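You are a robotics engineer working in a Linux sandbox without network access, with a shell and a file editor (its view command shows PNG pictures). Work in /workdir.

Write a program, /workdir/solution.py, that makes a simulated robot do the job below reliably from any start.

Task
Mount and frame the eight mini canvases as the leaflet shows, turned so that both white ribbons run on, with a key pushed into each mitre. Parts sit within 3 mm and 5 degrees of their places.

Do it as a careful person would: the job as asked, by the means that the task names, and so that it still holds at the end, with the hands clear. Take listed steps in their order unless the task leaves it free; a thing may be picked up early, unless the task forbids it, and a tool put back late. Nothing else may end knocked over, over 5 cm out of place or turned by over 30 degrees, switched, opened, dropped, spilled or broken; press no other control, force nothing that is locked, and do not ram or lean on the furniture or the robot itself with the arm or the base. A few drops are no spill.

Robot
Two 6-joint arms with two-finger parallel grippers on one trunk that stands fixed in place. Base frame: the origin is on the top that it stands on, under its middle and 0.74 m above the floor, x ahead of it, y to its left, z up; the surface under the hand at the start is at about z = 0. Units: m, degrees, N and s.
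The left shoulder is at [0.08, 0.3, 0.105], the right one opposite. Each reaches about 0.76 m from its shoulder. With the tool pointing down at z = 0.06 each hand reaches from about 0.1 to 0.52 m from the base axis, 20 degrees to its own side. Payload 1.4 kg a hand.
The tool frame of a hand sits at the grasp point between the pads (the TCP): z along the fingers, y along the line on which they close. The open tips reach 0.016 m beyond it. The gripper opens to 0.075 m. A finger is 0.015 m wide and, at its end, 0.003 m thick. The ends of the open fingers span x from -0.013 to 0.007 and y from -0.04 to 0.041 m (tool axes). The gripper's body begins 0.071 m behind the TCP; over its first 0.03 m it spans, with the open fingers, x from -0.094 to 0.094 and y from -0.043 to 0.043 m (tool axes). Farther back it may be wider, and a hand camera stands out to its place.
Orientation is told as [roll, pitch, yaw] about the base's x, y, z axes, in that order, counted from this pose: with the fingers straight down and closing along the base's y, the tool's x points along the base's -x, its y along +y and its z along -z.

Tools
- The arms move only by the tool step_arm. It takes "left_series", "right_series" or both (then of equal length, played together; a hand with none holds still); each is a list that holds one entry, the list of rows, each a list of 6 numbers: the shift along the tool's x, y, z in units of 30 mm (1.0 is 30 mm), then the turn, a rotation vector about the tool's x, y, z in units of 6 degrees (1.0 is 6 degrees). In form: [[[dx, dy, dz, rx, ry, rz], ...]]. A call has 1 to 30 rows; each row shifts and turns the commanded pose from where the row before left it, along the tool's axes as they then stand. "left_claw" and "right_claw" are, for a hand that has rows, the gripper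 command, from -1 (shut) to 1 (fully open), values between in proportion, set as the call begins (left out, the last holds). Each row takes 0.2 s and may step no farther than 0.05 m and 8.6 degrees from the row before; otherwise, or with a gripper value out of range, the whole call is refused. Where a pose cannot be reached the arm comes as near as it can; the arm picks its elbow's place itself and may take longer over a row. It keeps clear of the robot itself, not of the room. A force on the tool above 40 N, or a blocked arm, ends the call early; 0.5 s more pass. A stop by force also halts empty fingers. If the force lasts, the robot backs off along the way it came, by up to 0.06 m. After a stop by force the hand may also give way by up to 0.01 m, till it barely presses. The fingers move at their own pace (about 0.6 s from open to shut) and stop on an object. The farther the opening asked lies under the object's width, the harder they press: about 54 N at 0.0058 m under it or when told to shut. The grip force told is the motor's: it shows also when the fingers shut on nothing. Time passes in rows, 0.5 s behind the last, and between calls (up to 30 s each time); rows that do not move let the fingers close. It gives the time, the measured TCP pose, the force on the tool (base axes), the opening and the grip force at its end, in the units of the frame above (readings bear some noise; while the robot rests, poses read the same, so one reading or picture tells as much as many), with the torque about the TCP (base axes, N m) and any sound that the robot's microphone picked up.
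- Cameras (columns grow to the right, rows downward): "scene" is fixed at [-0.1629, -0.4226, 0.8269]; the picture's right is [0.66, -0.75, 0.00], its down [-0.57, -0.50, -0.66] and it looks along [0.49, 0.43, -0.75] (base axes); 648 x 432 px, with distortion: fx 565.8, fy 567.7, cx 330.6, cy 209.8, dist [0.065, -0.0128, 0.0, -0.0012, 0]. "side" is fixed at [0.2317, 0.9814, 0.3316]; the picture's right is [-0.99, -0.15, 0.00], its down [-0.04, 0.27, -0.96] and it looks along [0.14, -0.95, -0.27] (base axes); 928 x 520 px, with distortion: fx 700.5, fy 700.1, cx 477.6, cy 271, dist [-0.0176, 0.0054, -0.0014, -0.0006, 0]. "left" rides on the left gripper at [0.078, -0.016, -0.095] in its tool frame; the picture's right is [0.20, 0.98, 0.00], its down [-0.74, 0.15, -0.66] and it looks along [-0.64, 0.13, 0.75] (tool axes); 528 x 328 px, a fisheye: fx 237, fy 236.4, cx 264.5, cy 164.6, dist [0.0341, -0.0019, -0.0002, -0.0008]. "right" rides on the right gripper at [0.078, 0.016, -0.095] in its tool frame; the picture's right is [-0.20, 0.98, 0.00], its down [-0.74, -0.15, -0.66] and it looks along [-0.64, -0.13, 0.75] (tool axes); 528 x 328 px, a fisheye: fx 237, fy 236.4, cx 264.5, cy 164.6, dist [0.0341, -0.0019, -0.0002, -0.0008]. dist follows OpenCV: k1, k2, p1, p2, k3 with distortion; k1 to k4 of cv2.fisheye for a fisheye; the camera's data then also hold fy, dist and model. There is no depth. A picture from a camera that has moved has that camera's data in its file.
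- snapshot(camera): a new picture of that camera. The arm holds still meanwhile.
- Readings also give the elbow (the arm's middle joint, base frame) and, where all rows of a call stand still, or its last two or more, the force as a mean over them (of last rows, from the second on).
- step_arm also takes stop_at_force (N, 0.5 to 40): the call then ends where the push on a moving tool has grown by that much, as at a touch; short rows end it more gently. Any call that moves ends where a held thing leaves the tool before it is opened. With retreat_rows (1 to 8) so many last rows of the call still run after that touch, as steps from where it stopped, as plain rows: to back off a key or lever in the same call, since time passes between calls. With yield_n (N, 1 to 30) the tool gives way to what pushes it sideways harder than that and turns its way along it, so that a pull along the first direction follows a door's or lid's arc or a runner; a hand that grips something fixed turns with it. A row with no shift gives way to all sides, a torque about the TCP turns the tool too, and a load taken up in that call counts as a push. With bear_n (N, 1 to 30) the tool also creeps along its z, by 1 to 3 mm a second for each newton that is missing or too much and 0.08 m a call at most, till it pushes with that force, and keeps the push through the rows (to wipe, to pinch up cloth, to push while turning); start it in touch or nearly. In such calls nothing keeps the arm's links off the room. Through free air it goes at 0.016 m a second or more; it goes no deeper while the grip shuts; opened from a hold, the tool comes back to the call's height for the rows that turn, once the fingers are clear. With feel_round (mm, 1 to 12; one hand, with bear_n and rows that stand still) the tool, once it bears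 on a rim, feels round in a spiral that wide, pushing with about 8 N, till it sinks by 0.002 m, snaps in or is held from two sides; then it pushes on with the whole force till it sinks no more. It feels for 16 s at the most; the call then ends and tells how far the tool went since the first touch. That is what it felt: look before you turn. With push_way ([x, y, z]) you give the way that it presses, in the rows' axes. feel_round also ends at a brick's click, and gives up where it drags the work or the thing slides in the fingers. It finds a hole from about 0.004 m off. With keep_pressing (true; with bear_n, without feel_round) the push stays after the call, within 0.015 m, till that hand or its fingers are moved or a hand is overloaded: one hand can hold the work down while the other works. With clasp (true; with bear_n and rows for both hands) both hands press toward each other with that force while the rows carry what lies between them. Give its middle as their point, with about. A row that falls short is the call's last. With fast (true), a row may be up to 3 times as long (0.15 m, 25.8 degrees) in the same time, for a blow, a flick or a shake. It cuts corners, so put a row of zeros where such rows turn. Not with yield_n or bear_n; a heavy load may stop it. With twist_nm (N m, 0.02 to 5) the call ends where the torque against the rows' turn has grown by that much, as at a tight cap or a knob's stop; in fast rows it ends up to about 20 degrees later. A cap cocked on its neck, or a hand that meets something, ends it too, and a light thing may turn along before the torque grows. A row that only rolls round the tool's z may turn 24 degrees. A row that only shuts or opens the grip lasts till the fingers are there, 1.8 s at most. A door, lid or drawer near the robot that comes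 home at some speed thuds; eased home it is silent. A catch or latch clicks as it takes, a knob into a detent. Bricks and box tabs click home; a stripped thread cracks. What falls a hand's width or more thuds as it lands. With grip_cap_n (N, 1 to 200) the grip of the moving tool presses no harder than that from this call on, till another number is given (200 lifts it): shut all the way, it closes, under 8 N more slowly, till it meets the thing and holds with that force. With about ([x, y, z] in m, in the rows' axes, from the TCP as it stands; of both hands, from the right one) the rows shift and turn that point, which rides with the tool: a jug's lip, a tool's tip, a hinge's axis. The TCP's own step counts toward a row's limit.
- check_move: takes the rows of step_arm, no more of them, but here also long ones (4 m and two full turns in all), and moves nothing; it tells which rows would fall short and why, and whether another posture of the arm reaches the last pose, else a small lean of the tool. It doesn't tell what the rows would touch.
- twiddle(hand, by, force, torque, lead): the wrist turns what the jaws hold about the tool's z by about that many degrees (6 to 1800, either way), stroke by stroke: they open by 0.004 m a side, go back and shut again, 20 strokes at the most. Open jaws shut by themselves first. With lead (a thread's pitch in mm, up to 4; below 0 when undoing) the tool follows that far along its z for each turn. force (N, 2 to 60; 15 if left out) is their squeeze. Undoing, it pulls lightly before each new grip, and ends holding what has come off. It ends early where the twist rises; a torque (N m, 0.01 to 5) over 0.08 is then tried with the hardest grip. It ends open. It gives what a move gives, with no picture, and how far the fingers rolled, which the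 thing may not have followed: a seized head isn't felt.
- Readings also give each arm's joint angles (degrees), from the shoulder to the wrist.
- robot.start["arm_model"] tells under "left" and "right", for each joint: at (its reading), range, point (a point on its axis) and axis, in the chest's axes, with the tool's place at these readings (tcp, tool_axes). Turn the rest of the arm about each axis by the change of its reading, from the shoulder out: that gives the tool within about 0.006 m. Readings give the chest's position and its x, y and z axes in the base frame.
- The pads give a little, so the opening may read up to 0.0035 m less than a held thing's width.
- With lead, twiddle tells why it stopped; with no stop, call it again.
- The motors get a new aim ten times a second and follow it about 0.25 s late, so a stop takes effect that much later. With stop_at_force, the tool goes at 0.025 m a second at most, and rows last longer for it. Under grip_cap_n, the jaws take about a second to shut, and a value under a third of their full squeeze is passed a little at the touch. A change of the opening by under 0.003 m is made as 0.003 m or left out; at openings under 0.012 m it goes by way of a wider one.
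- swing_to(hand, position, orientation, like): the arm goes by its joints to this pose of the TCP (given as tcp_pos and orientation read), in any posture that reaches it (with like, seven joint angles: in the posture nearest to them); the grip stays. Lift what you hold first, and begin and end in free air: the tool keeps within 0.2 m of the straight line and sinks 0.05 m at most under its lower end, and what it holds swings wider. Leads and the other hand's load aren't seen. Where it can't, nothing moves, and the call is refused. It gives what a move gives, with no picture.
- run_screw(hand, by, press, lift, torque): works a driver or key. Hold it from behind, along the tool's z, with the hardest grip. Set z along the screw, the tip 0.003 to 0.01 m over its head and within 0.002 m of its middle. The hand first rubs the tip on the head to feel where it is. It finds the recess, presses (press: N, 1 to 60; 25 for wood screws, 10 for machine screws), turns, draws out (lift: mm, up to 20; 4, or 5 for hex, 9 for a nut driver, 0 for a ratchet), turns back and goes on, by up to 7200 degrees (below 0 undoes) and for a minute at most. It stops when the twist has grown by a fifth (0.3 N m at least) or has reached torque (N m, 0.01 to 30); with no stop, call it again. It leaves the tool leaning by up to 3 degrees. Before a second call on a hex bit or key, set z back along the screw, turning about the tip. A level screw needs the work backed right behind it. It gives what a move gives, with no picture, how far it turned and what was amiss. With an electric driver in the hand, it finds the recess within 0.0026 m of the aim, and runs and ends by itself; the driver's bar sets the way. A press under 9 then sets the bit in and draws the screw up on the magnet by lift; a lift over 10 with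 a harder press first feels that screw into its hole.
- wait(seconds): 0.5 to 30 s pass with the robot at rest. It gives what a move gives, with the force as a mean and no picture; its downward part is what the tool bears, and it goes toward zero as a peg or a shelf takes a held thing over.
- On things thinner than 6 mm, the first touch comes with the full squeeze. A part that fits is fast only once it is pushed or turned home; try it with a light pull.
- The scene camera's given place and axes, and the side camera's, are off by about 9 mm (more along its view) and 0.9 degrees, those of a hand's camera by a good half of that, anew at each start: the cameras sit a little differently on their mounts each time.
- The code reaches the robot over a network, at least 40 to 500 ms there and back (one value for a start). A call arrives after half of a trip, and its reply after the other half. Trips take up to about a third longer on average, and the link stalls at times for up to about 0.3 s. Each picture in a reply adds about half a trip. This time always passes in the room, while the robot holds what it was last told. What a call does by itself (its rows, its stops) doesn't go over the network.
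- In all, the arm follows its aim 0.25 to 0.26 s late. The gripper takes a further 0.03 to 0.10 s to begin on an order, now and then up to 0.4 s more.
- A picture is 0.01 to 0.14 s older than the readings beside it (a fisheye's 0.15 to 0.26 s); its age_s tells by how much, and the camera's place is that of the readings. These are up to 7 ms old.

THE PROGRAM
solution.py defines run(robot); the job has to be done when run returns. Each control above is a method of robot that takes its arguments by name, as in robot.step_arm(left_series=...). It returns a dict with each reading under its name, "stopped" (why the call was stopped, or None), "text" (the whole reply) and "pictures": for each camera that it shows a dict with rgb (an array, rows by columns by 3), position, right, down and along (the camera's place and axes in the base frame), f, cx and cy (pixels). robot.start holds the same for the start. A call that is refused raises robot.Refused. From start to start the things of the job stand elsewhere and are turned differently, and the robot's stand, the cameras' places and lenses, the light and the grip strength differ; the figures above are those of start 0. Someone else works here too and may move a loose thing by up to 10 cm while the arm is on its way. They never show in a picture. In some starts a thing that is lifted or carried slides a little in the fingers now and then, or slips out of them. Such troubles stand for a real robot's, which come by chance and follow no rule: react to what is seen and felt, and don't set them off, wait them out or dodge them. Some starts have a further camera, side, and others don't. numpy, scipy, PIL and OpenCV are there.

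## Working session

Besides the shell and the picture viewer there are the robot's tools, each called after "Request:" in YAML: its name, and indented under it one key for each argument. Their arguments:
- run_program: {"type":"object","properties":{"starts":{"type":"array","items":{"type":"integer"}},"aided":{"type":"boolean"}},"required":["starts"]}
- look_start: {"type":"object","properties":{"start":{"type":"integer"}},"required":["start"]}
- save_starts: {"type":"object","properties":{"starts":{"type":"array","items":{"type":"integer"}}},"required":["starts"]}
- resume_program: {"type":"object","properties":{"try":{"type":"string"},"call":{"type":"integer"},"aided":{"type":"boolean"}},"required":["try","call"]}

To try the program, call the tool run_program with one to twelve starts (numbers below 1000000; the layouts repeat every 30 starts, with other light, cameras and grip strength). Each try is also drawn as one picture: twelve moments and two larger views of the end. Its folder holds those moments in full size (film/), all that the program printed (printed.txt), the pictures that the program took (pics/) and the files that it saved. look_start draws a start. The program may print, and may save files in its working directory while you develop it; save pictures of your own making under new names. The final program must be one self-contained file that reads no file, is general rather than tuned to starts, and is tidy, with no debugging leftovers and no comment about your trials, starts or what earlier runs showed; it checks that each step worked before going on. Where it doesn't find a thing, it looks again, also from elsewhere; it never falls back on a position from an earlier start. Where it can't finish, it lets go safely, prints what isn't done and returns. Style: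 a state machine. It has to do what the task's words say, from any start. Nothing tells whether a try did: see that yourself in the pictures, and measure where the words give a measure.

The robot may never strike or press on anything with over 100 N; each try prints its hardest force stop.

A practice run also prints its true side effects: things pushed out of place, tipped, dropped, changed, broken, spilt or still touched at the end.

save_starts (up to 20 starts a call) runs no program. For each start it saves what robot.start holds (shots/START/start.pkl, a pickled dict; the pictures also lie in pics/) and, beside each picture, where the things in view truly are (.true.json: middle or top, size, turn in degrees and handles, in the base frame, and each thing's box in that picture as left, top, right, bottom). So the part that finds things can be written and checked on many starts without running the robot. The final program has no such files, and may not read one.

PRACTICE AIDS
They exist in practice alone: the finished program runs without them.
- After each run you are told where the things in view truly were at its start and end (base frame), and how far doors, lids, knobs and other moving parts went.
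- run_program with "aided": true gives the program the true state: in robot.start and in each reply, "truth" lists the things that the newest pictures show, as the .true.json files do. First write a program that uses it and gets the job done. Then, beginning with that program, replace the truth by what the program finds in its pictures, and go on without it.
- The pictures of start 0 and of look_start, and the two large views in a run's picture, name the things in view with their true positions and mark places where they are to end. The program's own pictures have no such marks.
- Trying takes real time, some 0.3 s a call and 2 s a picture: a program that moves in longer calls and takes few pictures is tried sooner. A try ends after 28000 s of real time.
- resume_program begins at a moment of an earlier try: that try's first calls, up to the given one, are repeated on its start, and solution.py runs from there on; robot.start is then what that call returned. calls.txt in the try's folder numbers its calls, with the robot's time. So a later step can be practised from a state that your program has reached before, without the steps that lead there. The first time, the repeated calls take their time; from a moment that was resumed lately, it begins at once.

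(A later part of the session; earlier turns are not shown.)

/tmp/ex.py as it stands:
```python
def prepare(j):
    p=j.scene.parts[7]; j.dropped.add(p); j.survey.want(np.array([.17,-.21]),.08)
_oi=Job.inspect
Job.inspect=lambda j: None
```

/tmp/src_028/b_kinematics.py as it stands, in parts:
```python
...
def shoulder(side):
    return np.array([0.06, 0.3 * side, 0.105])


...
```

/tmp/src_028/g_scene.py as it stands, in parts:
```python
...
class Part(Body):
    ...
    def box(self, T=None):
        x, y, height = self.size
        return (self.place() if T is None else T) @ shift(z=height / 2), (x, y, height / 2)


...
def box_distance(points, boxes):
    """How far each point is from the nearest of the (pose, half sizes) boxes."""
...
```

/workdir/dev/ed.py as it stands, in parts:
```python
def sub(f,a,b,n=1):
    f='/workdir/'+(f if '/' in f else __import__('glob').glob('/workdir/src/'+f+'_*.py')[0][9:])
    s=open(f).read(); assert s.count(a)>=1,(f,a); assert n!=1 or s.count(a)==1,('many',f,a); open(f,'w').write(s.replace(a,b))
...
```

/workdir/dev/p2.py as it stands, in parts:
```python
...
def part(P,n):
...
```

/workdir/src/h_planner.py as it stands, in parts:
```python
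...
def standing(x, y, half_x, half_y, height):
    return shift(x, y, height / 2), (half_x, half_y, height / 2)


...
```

View /workdir/v/a.png

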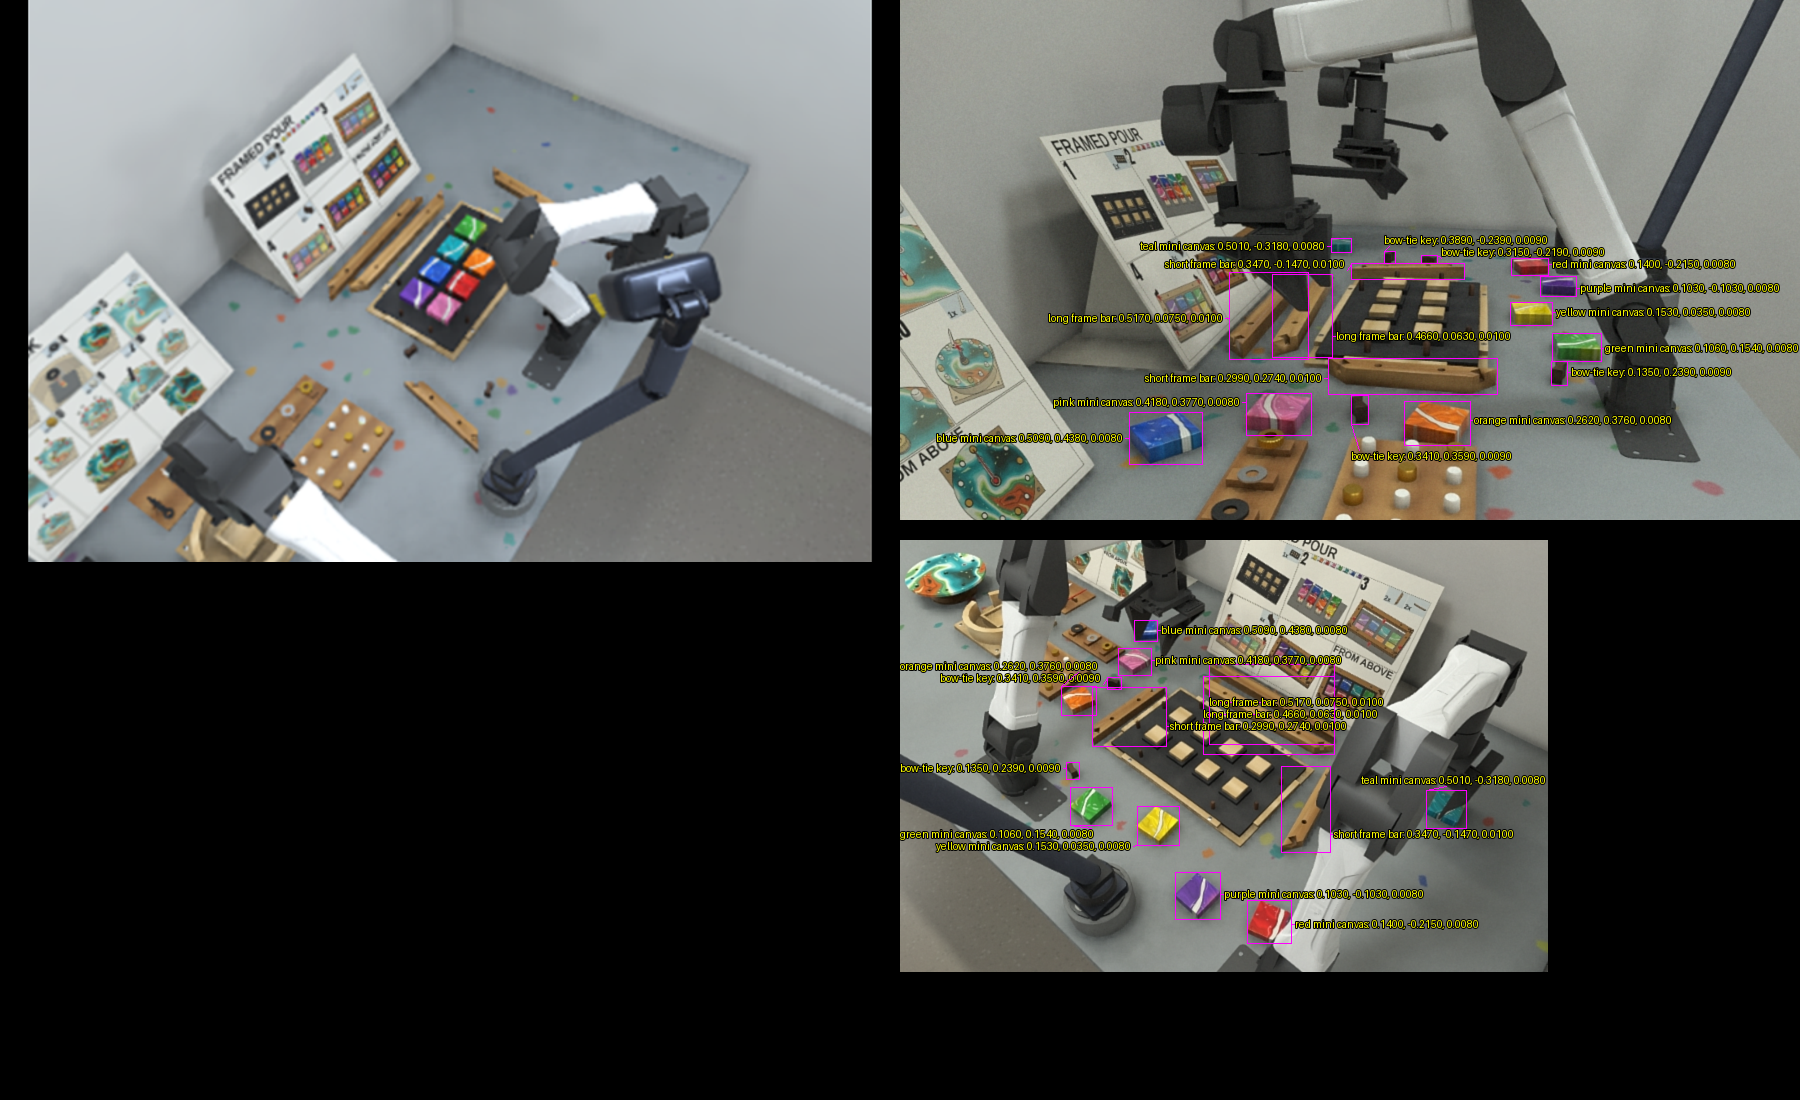

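```bash
cd /workdir/dev; grep -n "\.low\b" ../src/*.py; cat feas.py; sed -n 1,116p ../src/i_hands.py
```

```text
../src/h_planner.py:108:        self.low = [standing(*shoulder(side)[:2], 0.038, 0.1, 0.004) for side in (1, -1)]
../src/h_planner.py:109:        self.low += [part.box() for part in scene.parts if part.pose is not None and not part.holder
../src/h_planner.py:112:            self.low += board_boxes(scene.board.pose)
../src/h_planner.py:130:            from_low[low] = box_distance(centres[low], self.low) - radii[low]
../src/h_planner.py:359:        blocked = box_distance(rims.reshape(-1, 3), room.low[2:] + room.tall).reshape(len(goals), -1).min(1) < 0.005
../src/j_views.py:204:                if box_distance(ground[i], room.low + room.tall + room.robot).min() > 0][:350]
../src/k_finder.py:115:        boxes = [box for box in Room(self.scene, self.view.arm, [self.part]).low
../src/k_finder.py:203:        if not level and box_distance(apply(T, skin(self.part.shape, 150)[1]), room.low + room.tall).min() > 0.006:
../src/k_finder.py:210:        if level and box_distance(apply(T, [(0, 0, 0.005)]), room.low)[0] < 0:
../src/l_job.py:359:        T = resting(part.place()[None].copy(), points, Room(self.scene, arm).low)[0]
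from fake import *
import time
g=load(); globals().update(g)
for s in (map(int,sys.argv[1:]) if sys.argv[1:] else range(30)):
    R=Fake(s); j=Job(R); sc=j.scene; sc.board.assume(flat(.271 if s==23 else .321,BY[s],0),lying(10,1)); sc.leaflet_places=(LEAF.get(s,0)+np.array([-3,3]))*MM; fill(g,sc,s); o=[]; t=time.time()
    for a in sc.arms: a.state[3]=float(os.environ.get('D4',0))*DEG; a.state[6]=float(os.environ.get('D4',0))*3.9*MM
    if s==1: sc.parts[2].assume(flat(.624,-.472,-136*DEG),lying(1,1))
    j.survey=sv=Survey.__new__(Survey); sv.scene=sc; sv.map=grid(np.arange(-0.05, 0.75, CELL), np.arange(-0.9, 0.9, CELL)); sv.bare=sv.map[...,1]<BY[s]+.6
    if s==27: sc.parts[15].assume(flat(.642,-.225,158*DEG),lying(1,1))
    for kind in ('canvas','short bar','long bar','key'):
        todo=[p for p in sc.parts if p.kind==kind and p.pose is not None]
        o+=['?']*sum(p.kind==kind and p.pose is None for p in sc.parts)
        while todo:
            p=min(todo,key=lambda p:Planner(sc,p,sc.free_seats(p)).direct().cost); c=j.plan(p)
            if not np.isfinite(c.cost) or p.detours>3: o.append('XX'+p.name[:3]); c=c._replace(seat=sc.free_seats(p)[0])
            else:
                pit=np.degrees(np.arccos(np.clip(-c.grip[2,2],-1,1))); o.append('%s%s%.1f'%('*' if c.seat is None else '',c.arm.name[0],c.cost)+('/%d'%round(pit) if pit>1 else '')+('L%d'%round(np.degrees(np.arcsin(c.grip[2,1]))) if abs(c.grip[2,1])>.01 else ''))
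            if c.seat is None: p.pose=shift(z=-SPOT_HEIGHT)@c.goal; p.detours+=1
            else: p.seat=c.seat; p.pose=sc.board.pose@p.seat; todo.remove(p)
        o.append('|')
    print(s,BY[s],' '.join(o),'%.0fs'%(time.time()-t),flush=True)
# --------------------------------------------------------------------------------------
# Taking, carrying and letting go
# --------------------------------------------------------------------------------------

# How a part may sit, slide, yield to a push and creep between the pads (tool axes).
FRESH_GRIP = spread((0.7, 0.3, 0.5), (0.5, 0.8, 0.4))
SLIDE = spread((3, 0.1, 3), (0.3, 6, 0.3))
YIELD = spread((0.3, 0.1, 0.3), (0.2, 0.5, 0.2))
CREEP = spread(0.05, 0.05)


def travel(scene, arm, goal, opening=None):
    """Takes the arm through the air to the joint angles `goal`."""
    load = load_balls(arm.load, arm.load.pose) if arm.load else np.zeros((0, 4))
    path = None if np.isnan(goal).any() else Room(scene, arm).way(
        arm.q, goal, max(arm.finger_gap(), opening or 0), load)
    if path is None:
        raise NoWay
    arm.follow(path, 1.0, opening)


def park(scene, arm):
    if abs(arm.q - PARKED).max() > 8 * DEG:
        travel(scene, arm, PARKED)


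def look(scene, arm, play=CREEP):
    """Takes a picture, corrects the belief with the things that it shows, and returns them."""
    picture = scene.snapshot(arm)
    if arm.load:
        scene.belief.loosen(arm.load, in_hand(arm.load.pose, play))
    if arm.load and not scene.shaded_slots(arm):  # a slot's rim is easily taken for the key's edge
        scene.recheck(arm, picture, arm.load, in_hand(arm.load.pose, SLIDE))
    return scene.observe(arm, picture, scene.nearby(arm))


def attach(arm, part):
    """The pads centre the part and, unless the grip is skew, lay its faces against theirs."""
    held = inv(arm.tool()) @ part.place()
    square = is_square(part, inv(held))
    if square:
        axis, pinch = held[:3, abs(held[1, :3]).argmax()], apply(inv(held), PINCH)
        held[:3, :3] = Rotation.from_rotvec(np.cross(axis, (0, np.sign(axis[1]), 0))).as_matrix() @ held[:3, :3]
        held[:3, 3] = PINCH - held[:3, :3] @ pinch
    held[1, 3] -= apply(held, (0, 0, part.size[2] / 2))[1]
    part.assume(held, in_hand(held, FRESH_GRIP) + (0 if square else spread((1.5, 1.5, 0.5), (4, 4, 10))))
    part.holder, arm.load = arm, part


def in_hand(held, covariance):
    """A covariance, told about the pads in the tool's axes, in the axes of the held part."""
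    lever = carry_over(inv(held) @ pose(PINCH))
    return lever @ covariance @ lever.T


def correct_distance(part, higher):
    """A touch has shown a held part to be higher than believed. Pictures leave only its distance that unsure."""
    sight = sight_line(part)
    rate = part.place()[2, :3] @ sight
    part.correct(np.r_[sight * np.clip(higher, -0.0025, 0.0025) * rate / (rate ** 2 + 0.1), 0, 0, 0])


def detach(arm, covariance):
    part, arm.load = arm.load, None
    part.assume(part.place(), covariance, arm)


# --------------------------------------------------------------------------------------
# Aiming. The last millimetres are gone by the shoulder alone, while friction locks the
# other joints, so where the part will land is known before it touches
# --------------------------------------------------------------------------------------

LEVER = {"canvas": 0.025, "long bar": 0.09, "short bar": 0.035, "key": 0.012}  # of what has to fit
SMALLEST_NUDGE = np.array([0.10, np.inf, 0.3, 0.09, 0.04, 0.04]) * DEG


def landing(arm, target):
    """Where the held part comes down if only the shoulder moves.

    Gives its error in the axes of `target`, how each joint changes that, and the shoulder's turn.
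    """
    T = arm.load.place()
    rates = block_diag(target[:3, :3].T, target[:3, :3].T) @ jacobian(arm.q + arm.state[:6], arm.side, T[:3, 3])
    error, arc = to_vector(inv(target) @ T), rates[:, 1] / rates[2, 1]
    return error - arc * error[2], rates - np.outer(arc, rates[2]), -error[2] / rates[2, 1]


def miss(part, error):
    return np.linalg.norm(error[:2]) + 0.7 * LEVER[part.kind] * abs(error[5])


def best_nudge(part, error, rates):
    """The change of the joints that best takes an error away, without steps too small to be made."""
    weights = np.array([1, 1, 0, 0.012, 0.012, LEVER[part.kind]])
    A, b, options = rates * weights[:, None], -error * weights, []
    for used in itertools.product((False, True), (False,), *[(False, True)] * 4):
        used, change = np.array(used), np.zeros(6)
        if used.any():
            change[used] = np.linalg.solve(A[:, used].T @ A[:, used] + 1e-5 * np.eye(used.sum()), A[:, used].T @ b)
            scatter = ((SMALLEST_NUDGE[used] + 0.2 * abs(change[used])) * np.linalg.norm(A[:, used], axis=0)) ** 2
            options.append((((A @ change - b) ** 2).sum() + 0.5 * scatter.sum(), change))
    return min(options, key=lambda option: option[0])[1]


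def above(arm, target, height):
    """The joints from which the shoulder alone brings the held part down by `height` to the target."""
    q = arm.joints(target @ inv(arm.load.pose))
    return q - np.eye(6)[1] * height / -jacobian(q, arm.side, target[:3, 3])[2, 1]


def dip(arm, turn_by):
    """Lowers the tool with the shoulder alone."""
    q, band = arm.q, arm.friction(arm.q)[1] * arm.trailing[0, 1]
    arm.send([q + np.eye(6)[1] * angle for angle in (0, band, band + turn_by / 2, band + turn_by, band + turn_by)])
```

```bash
cd /workdir/dev; cat ../src/k_finder.py; cat ../src/j_views.py
```

```text
# --------------------------------------------------------------------------------------
# Finding parts by their colours and silhouettes
# --------------------------------------------------------------------------------------

TINTS = {  # hue and its tolerance (degrees), least and most saturation, most brightness (the table's is 1)
    "purple": (267, 22, 0.22, 2, 9), "blue": (222, 18, 0.25, 2, 9), "teal": (182, 18, 0.25, 2, 9),
    "green": (112, 28, 0.22, 2, 9), "pink": (330, 18, 0.18, 2, 9), "red": (0, 11, 0.3, 2, 9),
    "orange": (22, 8, 0.4, 2, 9), "yellow": (53, 11, 0.3, 2, 9),
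    "bar": (31.5, 7, 0.27, 0.68, 9), "key": (18, 12, 0.12, 0.52, 0.95),
}
FALLEN = spread(4, 6)  # the covariance of a part that may lie anyhow


def likeness(hsv, material, leeway=1.0):
    """How much colours are like a material's, from 0 to 1."""
    hue, tolerance, least, most, brightest = TINTS[material]
    tests = ((leeway * tolerance - abs(wrap(hsv[..., 0] - hue, 360))) / (0.6 * tolerance),
             (hsv[..., 1] - least) / 0.1, (leeway * most - hsv[..., 1]) / 0.1, (brightest - hsv[..., 2]) / 0.2)
    return np.clip(np.minimum.reduce(tests) + 0.5, 0, 1)


def resting(poses, points, boxes):
    """The poses, raised or lowered till the points rest on the table or on level boxes."""
    points = apply(poses, points)
    ground = np.zeros(points.shape[:2])
    for T, half in boxes:
        over = (abs((points - T[:3, 3]) @ T[:3, :2]) < half[:2]).all(-1)
        ground = np.maximum(ground, over * (T[2, 3] + half[2]))
    poses[:, 2, 3] += (ground - points[..., 2]).max(1)
    return poses


class Finder:
    """Seeks one part in one view. `telling` marks the pixels where its colour would mean something."""

    def __init__(self, view, part):
        self.view, self.part, self.picture, self.scene = view, part, view.picture, view.scene
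        self.depth, expected = view.foreseen(but=part)
        self.telling = view.clear & ~grown(view.enlarged(likeness(expected, part.material, 1.6) > 0.3), 3)
        self.like = likeness(view.hsv, part.material) * self.telling

    def cover(self, poses, count, margin=0.0):
        """For the silhouette at each pose: its area in the part's colour and its telling area, in pixels."""
        _, points, normals = skin(self.part.shape, count, margin)
        seen = inv(self.picture.pose) @ poses
        points, normals = apply(seen, points), normals @ seen[:, :3, :3].swapaxes(1, 2)
        areas = np.maximum(-(points * normals).sum(-1), 0) / (points ** 2).sum(-1) ** 1.5 * self.picture.focal.prod()
        pixels = self.picture.project(points)
        return [(areas * self.picture.lookup(pixels, image)).sum(1) for image in (self.like, self.telling)]

    def overlap(self, T):
        """The shares of the silhouette, and of a rim round it, that have the part's colour."""
        (like, area), (wider_like, wider_area) = (np.ravel(self.cover(T[None], 3000, m)) for m in (0.0, 0.005))
        return like / (area + 10), (wider_like - like) / max(wider_area - area, 0.2 * area, 10)

    def patch(self, T, points):
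        """The share of these points that tell anything, and the share of those that have the part's colour."""
        pixels = self.picture.pixels(apply(T, points.reshape(-1, 3)))
        telling, like = (self.picture.lookup(pixels, image) for image in (self.telling, self.like))
        return telling.mean(), like.sum() / max(telling.sum(), 1)

    def in_sight(self, T):
        """Whether enough of the part would show to tell what it is. Of a long bar one end will do."""
        points = skin(self.part.shape, 3000, 0.005)[1]
        ends = [self.patch(T, points[points[:, 0] * sign > 0.75 * self.part.size[0]])[0] > 0.55 for sign in (1, -1)]
        shown = self.patch(T, points)[0]
        return shown > 0.55 and all(ends) or self.part.kind == "long bar" and shown > 0.68 and any(ends)

    def ends_there(self, T, least):
        """Whether the part's colour is seen to stop at so many of its ends, and to go on at none."""
        (x, y, height), stops = self.part.size, []
        for sign in (1, -1):
            patches = [self.patch(T, grid(sign * (x + np.linspace(0.002, 0.012, 5)), np.linspace(-y, y, 7), z))
                       for z in (0, height)]
            if any(shown > 0.5 for shown, _ in patches):
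                stops.append(any(shown > 0.5 and like < 0.3 for shown, like in patches))
        return all(stops) and len(stops) >= least

    def is_gone(self):
        """Whether the part would show plainly where it is believed to be, and does not."""
        T, eye = self.part.pose, self.picture.pose[:3, 3]
        points = apply(T, skin(self.part.shape, 150)[1])
        pixels, distances = self.picture.pixels(points), np.linalg.norm(points - eye, axis=1)
        unhidden = self.picture.lookup(pixels, self.view.enlarged(self.depth)) > distances - 0.01
        plain = unhidden & self.picture.lookup(pixels, self.telling) & (distances < 0.3)
        return plain.mean() > 0.6 and self.overlap(T)[0] < 0.2

    def agrees(self):
        """Whether the colours fit the believed pose."""
        inside, rim = self.overlap(self.part.pose)
        return inside > 0.2 and rim < 0.3 * inside and not self.ribbon_turn(self.part.pose)

    def blobs(self):
        """For each patch of the part's colour that could be it, the rays (base frame) through its pixels."""
        mask = cv2.morphologyEx((self.like > 0.5).astype(np.uint8), cv2.MORPH_CLOSE,
                                np.ones((9, 9) if self.part.colour else (1, 1), np.uint8))
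        count, labels, stats, _ = cv2.connectedComponentsWithStats(mask)
        eye = self.picture.pose[:3, 3]
        for label in sorted(range(1, count), key=lambda i: -stats[i, cv2.CC_STAT_AREA])[:12]:
            rays = self.picture.rays(np.argwhere(labels == label)[:, ::-1]) @ self.picture.pose[:3, :3].T
            distances = eye[2] / np.maximum(-rays[:, 2], 0.1)
            size = (distances ** 2).sum() / self.picture.focal.prod() / (4 * self.part.size[0] * self.part.size[1])
            if len(rays) > 45 and 0.25 < size < 7 and np.median(distances) < 0.45:
                yield rays

    def best_pose(self, rays, fallen):
        """The pose whose silhouette best covers a patch, found by random trials that narrow down."""
        chance, eye, (half, _, height) = np.random.default_rng(0), self.picture.pose[:3, 3], self.part.size
        count, n, centre = 160 if half > 0.05 else 90, 900 if fallen else 350, shift(z=height / 2)
        rays = rays[chance.integers(len(rays), size=(2, n))]
        ends = eye + rays * ((height / 2 + fallen * chance.uniform(0, 0.035, n) - eye[2]) / rays[..., 2])[..., None]
        along = ends[1] - ends[0]
        poses = from_vectors(ends.mean(0), np.arctan2(along[:, 1:2], along[:, :1]) * (0, 0, 1))
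        poses = poses @ from_vectors(chance.normal(size=(n, 1)) * (0.25 * half, 0, 0), np.zeros((n, 3)))
        boxes = [box for box in Room(self.scene, self.view.arm, [self.part]).low
                 if fallen and box_distance(ends[0, :40], [box]).min() < half + 0.02]
        support = np.vstack(skin(self.part.shape, 150)[:2]) - centre[:3, 3]
        roll, pitch = fallen * (0.12 if half > 0.05 else 0.3), fallen * 0.005 / half
        steps = np.array([0.12 * half + 0.002, 0.004, 0.004, roll, pitch, 0.005 / half])
        for scale in (1.0, 0.7, 0.5, 0.3, 0.2, 0.1):
            poses = resting(poses, support, boxes)
            like, area = self.cover(poses @ inv(centre), count)
            faults = (area - 2 * like) / (like.max() + 1) + 4 * poses[:, 2, 3] + (poses[:, 2, 2] < np.cos(48 * DEG))
            best = poses[np.argsort(faults)[:10]]
            trials = chance.normal(size=(n // 2, 6)) * steps * scale
            trials[:, 5] += np.pi * (chance.random(n // 2) < 0.2)
            parents = best[chance.integers(10, size=n // 2)]
            poses = np.vstack([best, parents @ from_vectors(trials[:, :3], trials[:, 3:])])
        return best[0] @ inv(centre)

    def ribbon_turn(self, T):
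        """By how much a canvas's pose has to be turned to have its ribbon where it shows; None if that is unclear."""
        if not self.part.colour or self.part.roll:
            return 0
        steps = np.linspace(-21, 21, 22)
        spots = grid(steps, steps, CANVAS_HEIGHT / MM)
        middle = np.polyval(np.polyfit((-25, 0, 25), RIBBONS[self.part.colour], 2), spots[..., 0])
        ribbon, scores = np.exp(-0.5 * ((spots[..., 1] - middle) / 3.5) ** 2), []
        for quarter in range(4):
            pixels = self.picture.pixels(apply(T @ turn(2, quarter * np.pi / 2), spots * MM))
            shown = self.picture.lookup(pixels, self.view.clear)
            if shown.mean() < 0.6:
                return None
            scores.append(np.corrcoef(ribbon[shown], -self.picture.lookup(pixels, self.view.hsv)[shown][:, 1])[0, 1])
        second, best = np.sort(scores)[-2:]
        return np.argmax(scores) * np.pi / 2 if best > 0.5 and best > second + 0.15 else None

    def face_turn(self, T):
        """The like for a canvas that stands on edge, to have its painted face where it shows."""
        face = grid(*[np.linspace(-0.015, 0.015, 5)] * 2, CANVAS_HEIGHT)
        for angle in (0, np.pi):
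            axes = T @ turn(2, angle) @ self.part.upright_axes
            if unit(apply(inv(axes), self.picture.pose[:3, 3]))[2] > 0.3 and min(self.patch(axes, face)) > 0.55:
                return angle
        return None

    def slot_votes(self):
        """How plainly a bar's ends show the slots in the face that is believed to have them; below 0 in the other."""
        slot = flat(BAR_MITRE[self.part.kind], 0, 135 * DEG) @ shift(y=SLOT_INSET)
        spots = np.vstack([apply(slot, grid(np.linspace(4, 9.5, 4), np.linspace(-3, 3, 4)).reshape(-1, 3) * MM),
                           grid(slot[0, 3] - np.linspace(20, 30, 4) * MM, np.linspace(-8, 8, 4) * MM).reshape(-1, 3)])
        T, eye, votes = self.part.pose @ self.part.upright_axes, self.picture.pose[:3, 3], 0
        for end, face in itertools.product((1, -1), repeat=2):
            points = apply(T, spots * (end, 1, 1) + (0, 0, BAR_HEIGHT * (face > 0)))
            pixels, distance = self.picture.pixels(points), np.linalg.norm(eye - points[0])
            shown = self.picture.lookup(pixels, self.view.clear & self.view.enlarged(self.depth > distance - 0.005))
            if shown.all() and distance < 0.33 and face * unit(eye - points[0]) @ T[:3, 2] > 0.62:
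                inside, beside = self.picture.sample(pixels.reshape(2, -1, 2))
                wood = np.median(beside, 0)
                contrast = np.percentile(np.linalg.norm(inside - wood, axis=1), 75) / np.linalg.norm(wood)
                votes += face * np.clip((contrast - 0.24) / 0.1, -1, 1)
        return votes

    def mitre_votes(self):
        """By how many edge points a bar's mitres match better than they would if it lay end for end."""
        part, votes = self.part, 0
        for sign, T in ((1, part.pose), (-1, part.pose @ turn(2, np.pi))):
            fit = Fit(self.picture, [(part.shape, T)], FALLEN / 4, self.scene.hiding(self.view.arm, [part]))
            for outline in fit.outlines.values():
                votes += sign * ((abs(fit.errors[0]) < 1) & (abs(outline.points[:, 0]) > part.size[0] - 0.03)).sum()
        return votes

    def orient_bar(self, fallen):
        """Only its mitres tell which way round a bar lies, and only its slots which way up a fallen one does."""
        part = self.part
        mitres = np.inf if part.roll % 2 else self.mitre_votes()
        if mitres < -15:
            part.turn_round()
        elif mitres > 12 and part.votes < 3:
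            part.votes += self.slot_votes() if fallen else 1
        if part.votes < (-0.5 if part.seat is None else -2.5):
            part.turn_over()

    def fitted(self, T, covariance):
        """The pose that the picture's edges give near T, and the share of the outline that they confirm."""
        self.part.assume(T, covariance)
        _, fit = self.scene.match(self.view.arm, self.picture, [self.part])
        self.part.pose = None
        return fit.pose(), fit.shares[0]

    def is_convincing(self, T, share, level, in_sight):
        (inside, rim), room = self.overlap(T), Room(self.scene, self.view.arm)
        if not level and box_distance(apply(T, skin(self.part.shape, 150)[1]), room.low + room.tall).min() > 0.006:
            return False  # it would lean on nothing
        ends = in_sight * (1 if self.part.kind == "long bar" else 2)
        if self.part.material == "bar" and not (inside > (0.88 if level else 0.75) and self.ends_there(T, ends)):
            return False
        if self.part.material == "bar" and not level and share > 0.68:
            return True
        if level and box_distance(apply(T, [(0, 0, 0.005)]), room.low)[0] < 0:
            return False
        return inside > 0.55 and rim < (0.2 if self.part.kind == "key" else 0.35) and share > (0.7 if level else 0.55)

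    def candidates(self, fallen):
        """A fallen bar may lie among others, so that only its edges tell where it ends."""
        is_bar = self.part.material == "bar"
        for rays in self.blobs():
            T, covariance = self.best_pose(rays, fallen), FALLEN
            (inside, rim), in_sight, level = self.overlap(T), self.in_sight(T), lies_flat(T)
            if inside < 0.55 or rim > 0.6 or not (in_sight or fallen and is_bar):
                continue
            if level:
                T, covariance = flat(*T[:2, 3], yaw_of(T)), lying(3, 0.3 / self.part.size[0] ** 0.7)
            guesses = [T @ flat(slide, 0, flip) for flip in (0, np.pi)[:1 + is_bar]
                       for slide in ((0,) if in_sight else np.arange(-0.036, 0.04, 0.012))]
            T, share = max((self.fitted(guess, covariance) for guess in guesses), key=lambda fit: fit[1])
            angle = self.face_turn(T) if self.part.colour and self.part.roll else self.ribbon_turn(T)
            if angle is not None and self.is_convincing(T, share, level, in_sight):
                yield T @ turn(2, angle), covariance, share

    def on_seats(self):
        """A fallen part may have slid onto one of its seats, where its silhouette tells little."""
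        part, covariance = self.part, spread(1, 1)
        top = grid(*(np.linspace(-0.5, 0.5, 7) * half for half in part.size[:2]), part.size[2]).reshape(-1, 3)
        for seat in self.scene.free_seats(part):
            points = apply(self.scene.board.pose @ seat, top)
            colours = self.picture.lookup(self.picture.pixels(points), self.view.hsv)
            if (self.view.shows(points) * likeness(colours, part.material)).mean() > 0.6:
                T, share = self.fitted(self.scene.board.pose @ seat, covariance)
                if share > 0.7 and self.ribbon_turn(T) == 0:
                    yield T, covariance, share

    def find(self, fallen=False):
        """Tells whether the view shows the part; if so, the belief takes it in. A fallen one may lie anyhow."""
        part = self.part
        part.pose = None
        part.lay(0)
        found = [(share + 0.1, 0, T, covariance) for T, covariance, share in (self.on_seats() if fallen else ())]
        for roll in (0,) if not fallen else (0, 1, 3) if part.material == "bar" else (0, 1):
            part.lay(roll)
            for tilted in {False, fallen}:
                found += [(share + 0.05 * lies_flat(T), roll, T, covariance)
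                          for T, covariance, share in self.candidates(tilted)]
        if found:
            _, roll, T, covariance = max(found, key=lambda candidate: candidate[0])
            part.lay(roll)
            part.assume(T, covariance)
            self.scene.observe(self.view.arm, self.picture, [part], least=0.4)
        return bool(found)
# --------------------------------------------------------------------------------------
# Looking the table over
# --------------------------------------------------------------------------------------

CELL = 0.005  # of maps of the table
COARSE = 3  # pixels to a ray, where a whole picture is foreseen
SURVEY_OPENING = 0.012
TIPPING_MARGIN, SLANT = 10 * DEG, 11 * DEG


def grid(xs, ys, z=0.0):
    return np.stack([*np.meshgrid(xs, ys, indexing="ij"), np.full((len(xs), len(ys)), z)], -1)


def grown(mask, pixels):
    disc = cv2.getStructuringElement(cv2.MORPH_ELLIPSE, (2 * pixels + 1, 2 * pixels + 1))
    return cv2.dilate(mask.astype(np.uint8), disc) > 0


def balanced_hsv(rgb, table):
    """Hue, saturation and value of colours, in a light in which the table is white."""
    return cv2.cvtColor((rgb / table).astype(np.float32), cv2.COLOR_RGB2HSV)


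def behind(eye, points, boxes, balls=np.zeros((0, 4))):
    """Which points are hidden from the eye by one of the boxes or balls."""
    lines, hidden = points - eye, np.zeros(len(points), bool)
    for T, half in boxes:
        start, along = apply(inv(T), eye), lines @ T[:3, :3] + 1e-12
        a, b = (-start - half) / along, (half - start) / along
        hidden |= np.maximum(np.minimum(a, b).max(1), 0) < np.minimum(np.maximum(a, b).min(1), 1)
    centres = balls[:, :3] - eye
    ahead = unit(lines) @ centres.T
    return hidden | ((ahead > 0) & ((centres ** 2).sum(1) - ahead ** 2 < balls[:, 3] ** 2)).any(1)


class View:
    """A hand camera's picture and what it should show. The table is in sight where it is `clear`."""

    def __init__(self, scene, arm, picture):
        self.scene, self.arm, self.picture = scene, arm, picture
        picture.pose = arm.camera()
        pixels = picture.lattice(COARSE)
        self.rays = picture.rays(pixels.reshape(-1, 2))
        eye, rays = picture.pose[:3, 3], self.rays @ picture.pose[:3, :3].T
        points = eye + rays * (eye[2] / np.maximum(-rays[:, 2:], 1e-3))
        room, own = Room(scene, arm), arm_balls(arm, arm.q[None], np.zeros((0, 4)))[0]
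        hidden = behind(eye, points, room.robot[::2] + room.robot[1:2], np.vstack([own[:8], room.other[0]]))
        hidden |= np.isfinite(look_along(picture.pose, self.rays, scene.hiding(arm)[:1])[0])
        hidden |= ~picture.inside(pixels.reshape(-1, 2)) | (np.linalg.norm(points - eye, axis=1) > 0.6)
        self.past_robot = ~grown(self.enlarged(hidden), 2)
        if scene.board.pose is not None:
            hidden |= behind(eye, points, room.tall)
        self.clear = ~grown(self.enlarged(hidden), 2)
        self.renderings = {}
        soft = cv2.GaussianBlur(picture.rgb, (0, 0), 0.7)
        ground = soft[self.clear & self.enlarged(np.isinf(self.foreseen()[0]))]
        grey = ground[np.ptp(ground, axis=1) < 0.2 * ground.max(1)]
        self.hsv = balanced_hsv(soft, np.median(grey if len(grey) > 500 else soft.reshape(-1, 3), 0))

    def foreseen(self, but=None):
        """For each ray, the depth and the colour (hue, saturation, value) that the known things give."""
        depth, colours = np.full(len(self.rays), np.inf), np.zeros((len(self.rays), 3), np.float32)
        for body in self.scene.known():
            if body is not but:
                if body not in self.renderings:
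                    self.renderings[body] = look_along(self.picture.pose, self.rays, [(body.shape, body.place())])
                nearer = self.renderings[body][0] < depth
                depth[nearer], colours[nearer] = (values[nearer] for values in self.renderings[body])
        return depth, balanced_hsv(colours[None], MATERIALS["table"][0])[0]

    def enlarged(self, values):
        """From one value a ray to one a pixel."""
        width, height = self.picture.size
        values = values.reshape(-(-height // COARSE), -1, *values.shape[1:])
        return values.repeat(COARSE, 0).repeat(COARSE, 1)[:height, :width]

    def shows(self, points):
        return self.picture.lookup(self.picture.pixels(points), self.clear)

    def guess_board(self):
        """Where the table, as seen from above, looks most like the board, and how much so."""
        def tones(rgb):
            return np.sqrt(cv2.GaussianBlur(rgb, (0, 0), 0.8))

        plan = grid(*(np.arange(CELL / 2 - half, half, CELL) for half in (0.11, 0.175)))
        eye = shift(z=50)
        _, pattern = look_along(eye, unit(plan.reshape(-1, 3) - eye[:3, 3]), [(board_shape(), np.eye(4))])
        pattern, n = pattern.reshape(plan.shape), 110
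        middle = self.picture.pose[:2, 3]
        points = grid(*(middle[:, None] + np.arange(-n, n + 1) * CELL), PLINTH_TOP)
        top, shown = self.picture.sample(self.picture.pixels(points)), self.shows(points)
        top[~shown] = np.median(self.picture.rgb[self.clear], 0)
        guesses = []
        for yaw in range(-88, 90, 4):
            turned = cv2.warpAffine(top, cv2.getRotationMatrix2D((n, n), -yaw, 1), top.shape[:2],
                                    borderMode=cv2.BORDER_REPLICATE)
            scores = cv2.matchTemplate(tones(turned), tones(pattern), cv2.TM_CCOEFF_NORMED)
            best = np.unravel_index(scores.argmax(), scores.shape)
            offset = (best + (np.array(pattern.shape[:2]) - 1) / 2 - n) * CELL
            guesses.append((flat(*middle, yaw * DEG) @ shift(*offset), scores[best]))
        return max(guesses, key=lambda guess: guess[1])


def sharpness(eye, points):
    """How well things on the table show from the eye, from 0 to 1."""
    distance = np.linalg.norm(points - eye, axis=-1)
    return np.clip((0.52 - distance * np.sqrt(distance / eye[..., 2])) / 0.2, 0, 1)


class Survey:
    """Chooses the postures to look from. `wanted` tells how much each of the `spots` calls for a look."""

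    def __init__(self, scene):
        self.scene = scene
        spots = grid(np.arange(-0.04, 0.8, 0.025), np.arange(-1, 1, 0.025)).reshape(-1, 3)
        reach = np.min([np.linalg.norm(spots - shoulder(arm.side), axis=1) for arm in scene.arms], 0)
        self.spots = spots[reach < 0.74]
        self.wanted = np.zeros(len(self.spots))
        self.map = grid(np.arange(-0.05, 0.75, CELL), np.arange(-0.9, 0.9, CELL))
        self.bare = np.zeros(self.map.shape[:2], bool)
        self.leaflet_votes = np.zeros(len(LEAFLET_PLACES))
        self.outlooks = {arm: self.sample_outlooks(arm) for arm in scene.arms}

    def sample_outlooks(self, arm):
        """Random postures with the hand high and the camera looking down, and how well each shows each spot."""
        low, high = np.array([(-110, -35, 45, 40, 45, -112), (110, 50, 130, 85, 135, 112)]) * DEG
        q = np.random.default_rng(0).uniform(low, high, (8000, 6))
        balls, cameras = arm_balls(arm, q, hand_balls(FULL_OPENING, arm.side)), forward(q, arm.side) @ arm.mount
        good = ((balls[:, 8:, 2] - balls[:, 8:, 3]).min(1) > 0.08) & (cameras[:, 2, 2] < -0.68)
        q, cameras = q[good][:1200], cameras[good][:1200]
        lens = Picture(self.scene.robot.start["pictures"][arm.name])
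        pixels = lens.lattice(1)
        depth, _ = look_along(arm.mount, lens.rays(pixels.reshape(-1, 2)), [(hand_shape(SURVEY_OPENING), np.eye(4))])
        clear = ~grown(np.isfinite(depth).reshape(pixels.shape[:2]) | ~lens.inside(pixels), 22)
        return q, np.array([lens.lookup(lens.project(apply(inv(T), self.spots)), clear)
                            * sharpness(T[:3, 3], self.spots) for T in cameras], np.float32)

    def want(self, middle, radius, weight=1.0):
        """Calls for looks round a place."""
        wanted = weight * np.exp(-0.5 * (np.linalg.norm(self.spots[:, :2] - middle[:2], axis=1) / radius) ** 2)
        self.wanted = np.maximum(self.wanted, wanted * (box_distance(self.spots, bench_boxes(self.scene)) > 0))

    def move_on(self, arms):
        """Takes one of the arms to where its camera shows most of what is wanted, and returns it."""
        options = []
        for arm in arms:
            q, coverage = self.outlooks[arm]
            effort = abs(q - arm.q).max(1) + abs(self.scene.other(arm).q - PARKED).max()
            gains = coverage @ self.wanted / (1 + effort / (400 * DEG))
            gains *= Room(self.scene, arm, parked=True).gaps(q, FULL_OPENING) > 0.025
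            options += [(gains[i], arm, i) for i in np.argsort(-gains)[:8]]
        for _, arm, i in sorted(options, key=lambda option: -option[0]):
            q, coverage = self.outlooks[arm]
            park(self.scene, self.scene.other(arm))
            self.wanted *= 1 - 0.4 * coverage[i]
            coverage[i] = 0
            try:
                travel(self.scene, arm, q[i], SURVEY_OPENING)
                return arm
            except NoWay:
                continue
        raise NoWay

    def note(self, view):
        """Takes in what a view shows. Spots where something unexplained lies stay wanted."""
        picture, eye = view.picture, view.picture.pose[:3, 3]
        covered = view.enlarged(np.isfinite(view.foreseen()[0]))
        bare = (view.hsv[..., 1] < 0.13) & (abs(view.hsv[..., 2] - 1) < 0.55) & view.clear & ~covered
        settled = ~grown(~(bare | grown(covered, 4)), 2) & view.clear
        self.wanted *= 1 - 0.8 * picture.lookup(picture.pixels(self.spots), settled) * sharpness(eye, self.spots)
        self.bare |= picture.lookup(picture.pixels(self.map), bare) & (sharpness(eye, self.map) > 0.2)

    def note_leaflet(self, view):
        """Narrows down where the leaflet stands, by where its white margins could show against the table."""
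        picture, plane = view.picture, self.scene.board.pose @ LEAFLET_PLANE
        for sign, place in itertools.product((1, -1), range(len(LEAFLET_PLACES))):
            edge = LEAFLET_PLACES[place] + sign * LEAFLET_HALF
            points = grid(edge + sign * np.array([-7, -5, 5, 8, 12]) * MM, np.linspace(0.011, 0.07, 12))
            points = apply(plane, points[..., [2, 0, 1]])
            pixels, distance = picture.pixels(points), np.linalg.norm(points[0, 0] - picture.pose[:3, 3])
            if picture.lookup(pixels, view.past_robot).all() and distance < 0.42:
                tones = np.log(picture.sample(pixels).min(-1) + 5)
                steps = tones[:2].mean(0) - tones[2:].max(0)
                self.leaflet_votes[place] += np.clip((min(steps[:2].mean(), np.median(steps)) - 0.06) / 0.08, -0.5, 1)
        self.scene.leaflet_places = LEAFLET_PLACES[self.leaflet_votes > self.leaflet_votes.max() - 1.2]

    def free_spots(self, part):
        """Poses at which a part could be set down, and what speaks against each, such as ground not seen bare.

        A part that is not upright is tilted so far that it tips onto its next face. One that has swung between
        the pads may have to be let go aslant, for the hand to stay off the table.
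        """
        chance, n = np.random.default_rng(0), 6000
        poses = from_vectors(chance.uniform((0.08, -0.6, 0), (0.58, 0.6, 0), (n, 3)),
                             chance.uniform(-np.pi, np.pi, (n, 1)) * (0, 0, 1))
        ground = grid(*(np.linspace(-half, half, int(half / 0.006) + 2) for half in np.add(part.size[:2], 0.018)))
        ground = apply(poses, ground.reshape(-1, 3)) + (0, 0, 0.002)
        cells = np.clip((ground - self.map[0, 0])[..., :2] / CELL + 0.5, 0, np.array(self.bare.shape) - 1).astype(int)
        under = box_distance(ground.reshape(-1, 3), [part.box()]).reshape(n, -1) < 0.015
        clutter = 1 - (self.bare[cells[..., 0], cells[..., 1]] | under).mean(1)
        room = Room(self.scene, self.scene.arms[0], [part])
        free = [i for i in np.flatnonzero(clutter < 0.2)[:900]
                if box_distance(ground[i], room.low + room.tall + room.robot).min() > 0][:350]
        turns = [(np.zeros(3), 6 * (part.roll > 0))]
        if part.roll:
            tilt = np.array([np.arctan2(2 * part.size[1], part.size[2]) + TIPPING_MARGIN, 0, 0])
            turns += [(way * tilt, 0) for way in ((1, -1) if part.kind == "key" or part.roll == 2 else [part.roll - 2])]
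        elif part.holder:
            turns += [(way * min(SLANT, 0.012 / part.size[0]) * part.pose[1, :3], 3) for way in (1, -1)]
        spots = np.concatenate([poses[free] @ from_vector(np.r_[0, 0, 0, rotation]) for rotation, _ in turns])
        costs = np.concatenate([10 * clutter[free] + cost for _, cost in turns])
        return shift(z=SPOT_HEIGHT) @ resting(spots, skin(part.shape, 150)[0], []), costs
```

```bash
cd /workdir/dev; export OMP_NUM_THREADS=1 OPENBLAS_NUM_THREADS=1; python - <<'E'
from ed import *
sub('h','''        self.low = [standing(*shoulder(side)[:2], 0.038, 0.1, 0.004) for side in (1, -1)]
        self.low += [part.box() for part in scene.parts if part.pose is not None and not part.holder
                     and part not in without]
''','''        self.plates = [standing(*shoulder(side)[:2], 0.038, 0.1, 0.055) for side in (1, -1)]
        self.low = [part.box() for part in scene.parts if part.pose is not None and not part.holder
                    and part not in without]
''')
sub('h','box_distance(centres[low], self.low) - radii[low]','box_distance(centres[low], self.low + self.plates) - radii[low]')
sub('h','room.low[2:] + room.tall','room.low + room.tall')
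E
grep -n "def box_distance" -A12 ../src/a_geometry.py; (D4=3 python feas.py > /tmp/feas_new.txt 2>&1 &) ; python resume.py 028_start185 228 search /tmp/ex.py
```

```text
/workdir/runs/028_start185 ['take_in', 'search'] 345464
```

Request:
resume_program:
  try: "028_start185"
  call: 228

```text
start 185: the program ran to its end; ended at 738 s after 109 calls; force stops 0; side effects: none; picture: runs/031_start185/film.png
truly, at the start (base frame, m): long frame bar middle [0.464, -0.331, 0.01], turned -91.0 degrees; long frame bar middle [0.51, -0.291, 0.01], turned 90.0 degrees; short frame bar middle [0.167, -0.054, 0.01], turned -11.0 degrees; short frame bar middle [0.322, -0.588, 0.01], turned 174.0 degrees; bow-tie key middle [0.125, -0.137, 0.009], turned -71.0 degrees; bow-tie key middle [0.078, -0.54, 0.009], turned -111.0 degrees; bow-tie key middle [0.294, -0.124, 0.009], turned 77.0 degrees; bow-tie key middle [0.125, -0.348, 0.009], turned 119.0 degrees; purple mini canvas middle [0.469, -0.603, 0.008], turned 64.0 degrees; blue mini canvas middle [0.423, -0.019, 0.008], turned -88.0 degrees; teal mini canvas middle [0.407, -0.705, 0.008], turned 176.0 degrees; green mini canvas middle [0.132, -0.203, 0.008], turned 51.0 degrees; pink mini canvas middle [0.395, -0.1, 0.008], turned -99.0 degrees; red mini canvas middle [0.245, -0.689, 0.008], turned -68.0 degrees; orange mini canvas middle [0.5, -0.064, 0.008], turned 48.0 degrees; yellow mini canvas middle [0.038, -0.46, 0.008], turned 145.0 degrees
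truly, at the end (base frame, m): long frame bar middle [0.464, -0.331, 0.01], turned -91.0 degrees; long frame bar middle [0.51, -0.291, 0.01], turned 90.0 degrees; short frame bar middle [0.167, -0.054, 0.01], turned -11.0 degrees; short frame bar middle [0.322, -0.588, 0.01], turned 174.0 degrees; bow-tie key middle [0.125, -0.137, 0.009], turned -71.0 degrees; bow-tie key middle [0.078, -0.54, 0.009], turned -111.0 degrees; bow-tie key middle [0.294, -0.124, 0.009], turned 77.0 degrees; bow-tie key middle [0.125, -0.348, 0.009], turned 119.0 degrees; purple mini canvas middle [0.352, -0.227, 0.03], turned -90.0 degrees; blue mini canvas middle [0.352, -0.292, 0.03], turned -90.0 degrees; teal mini canvas middle [0.353, -0.358, 0.03], turned -90.0 degrees; green mini canvas middle [0.352, -0.422, 0.03], turned -90.0 degrees; pink mini canvas middle [0.287, -0.228, 0.03], turned -90.0 degrees; red mini canvas middle [0.287, -0.293, 0.03], turned -90.0 degrees; orange mini canvas middle [0.287, -0.357, 0.03], turned -90.0 degrees; yellow mini canvas middle [0.287, -0.423, 0.03], turned -90.0 degrees
Not done: long bar, long bar, short bar, short bar, key, key, key, key
```

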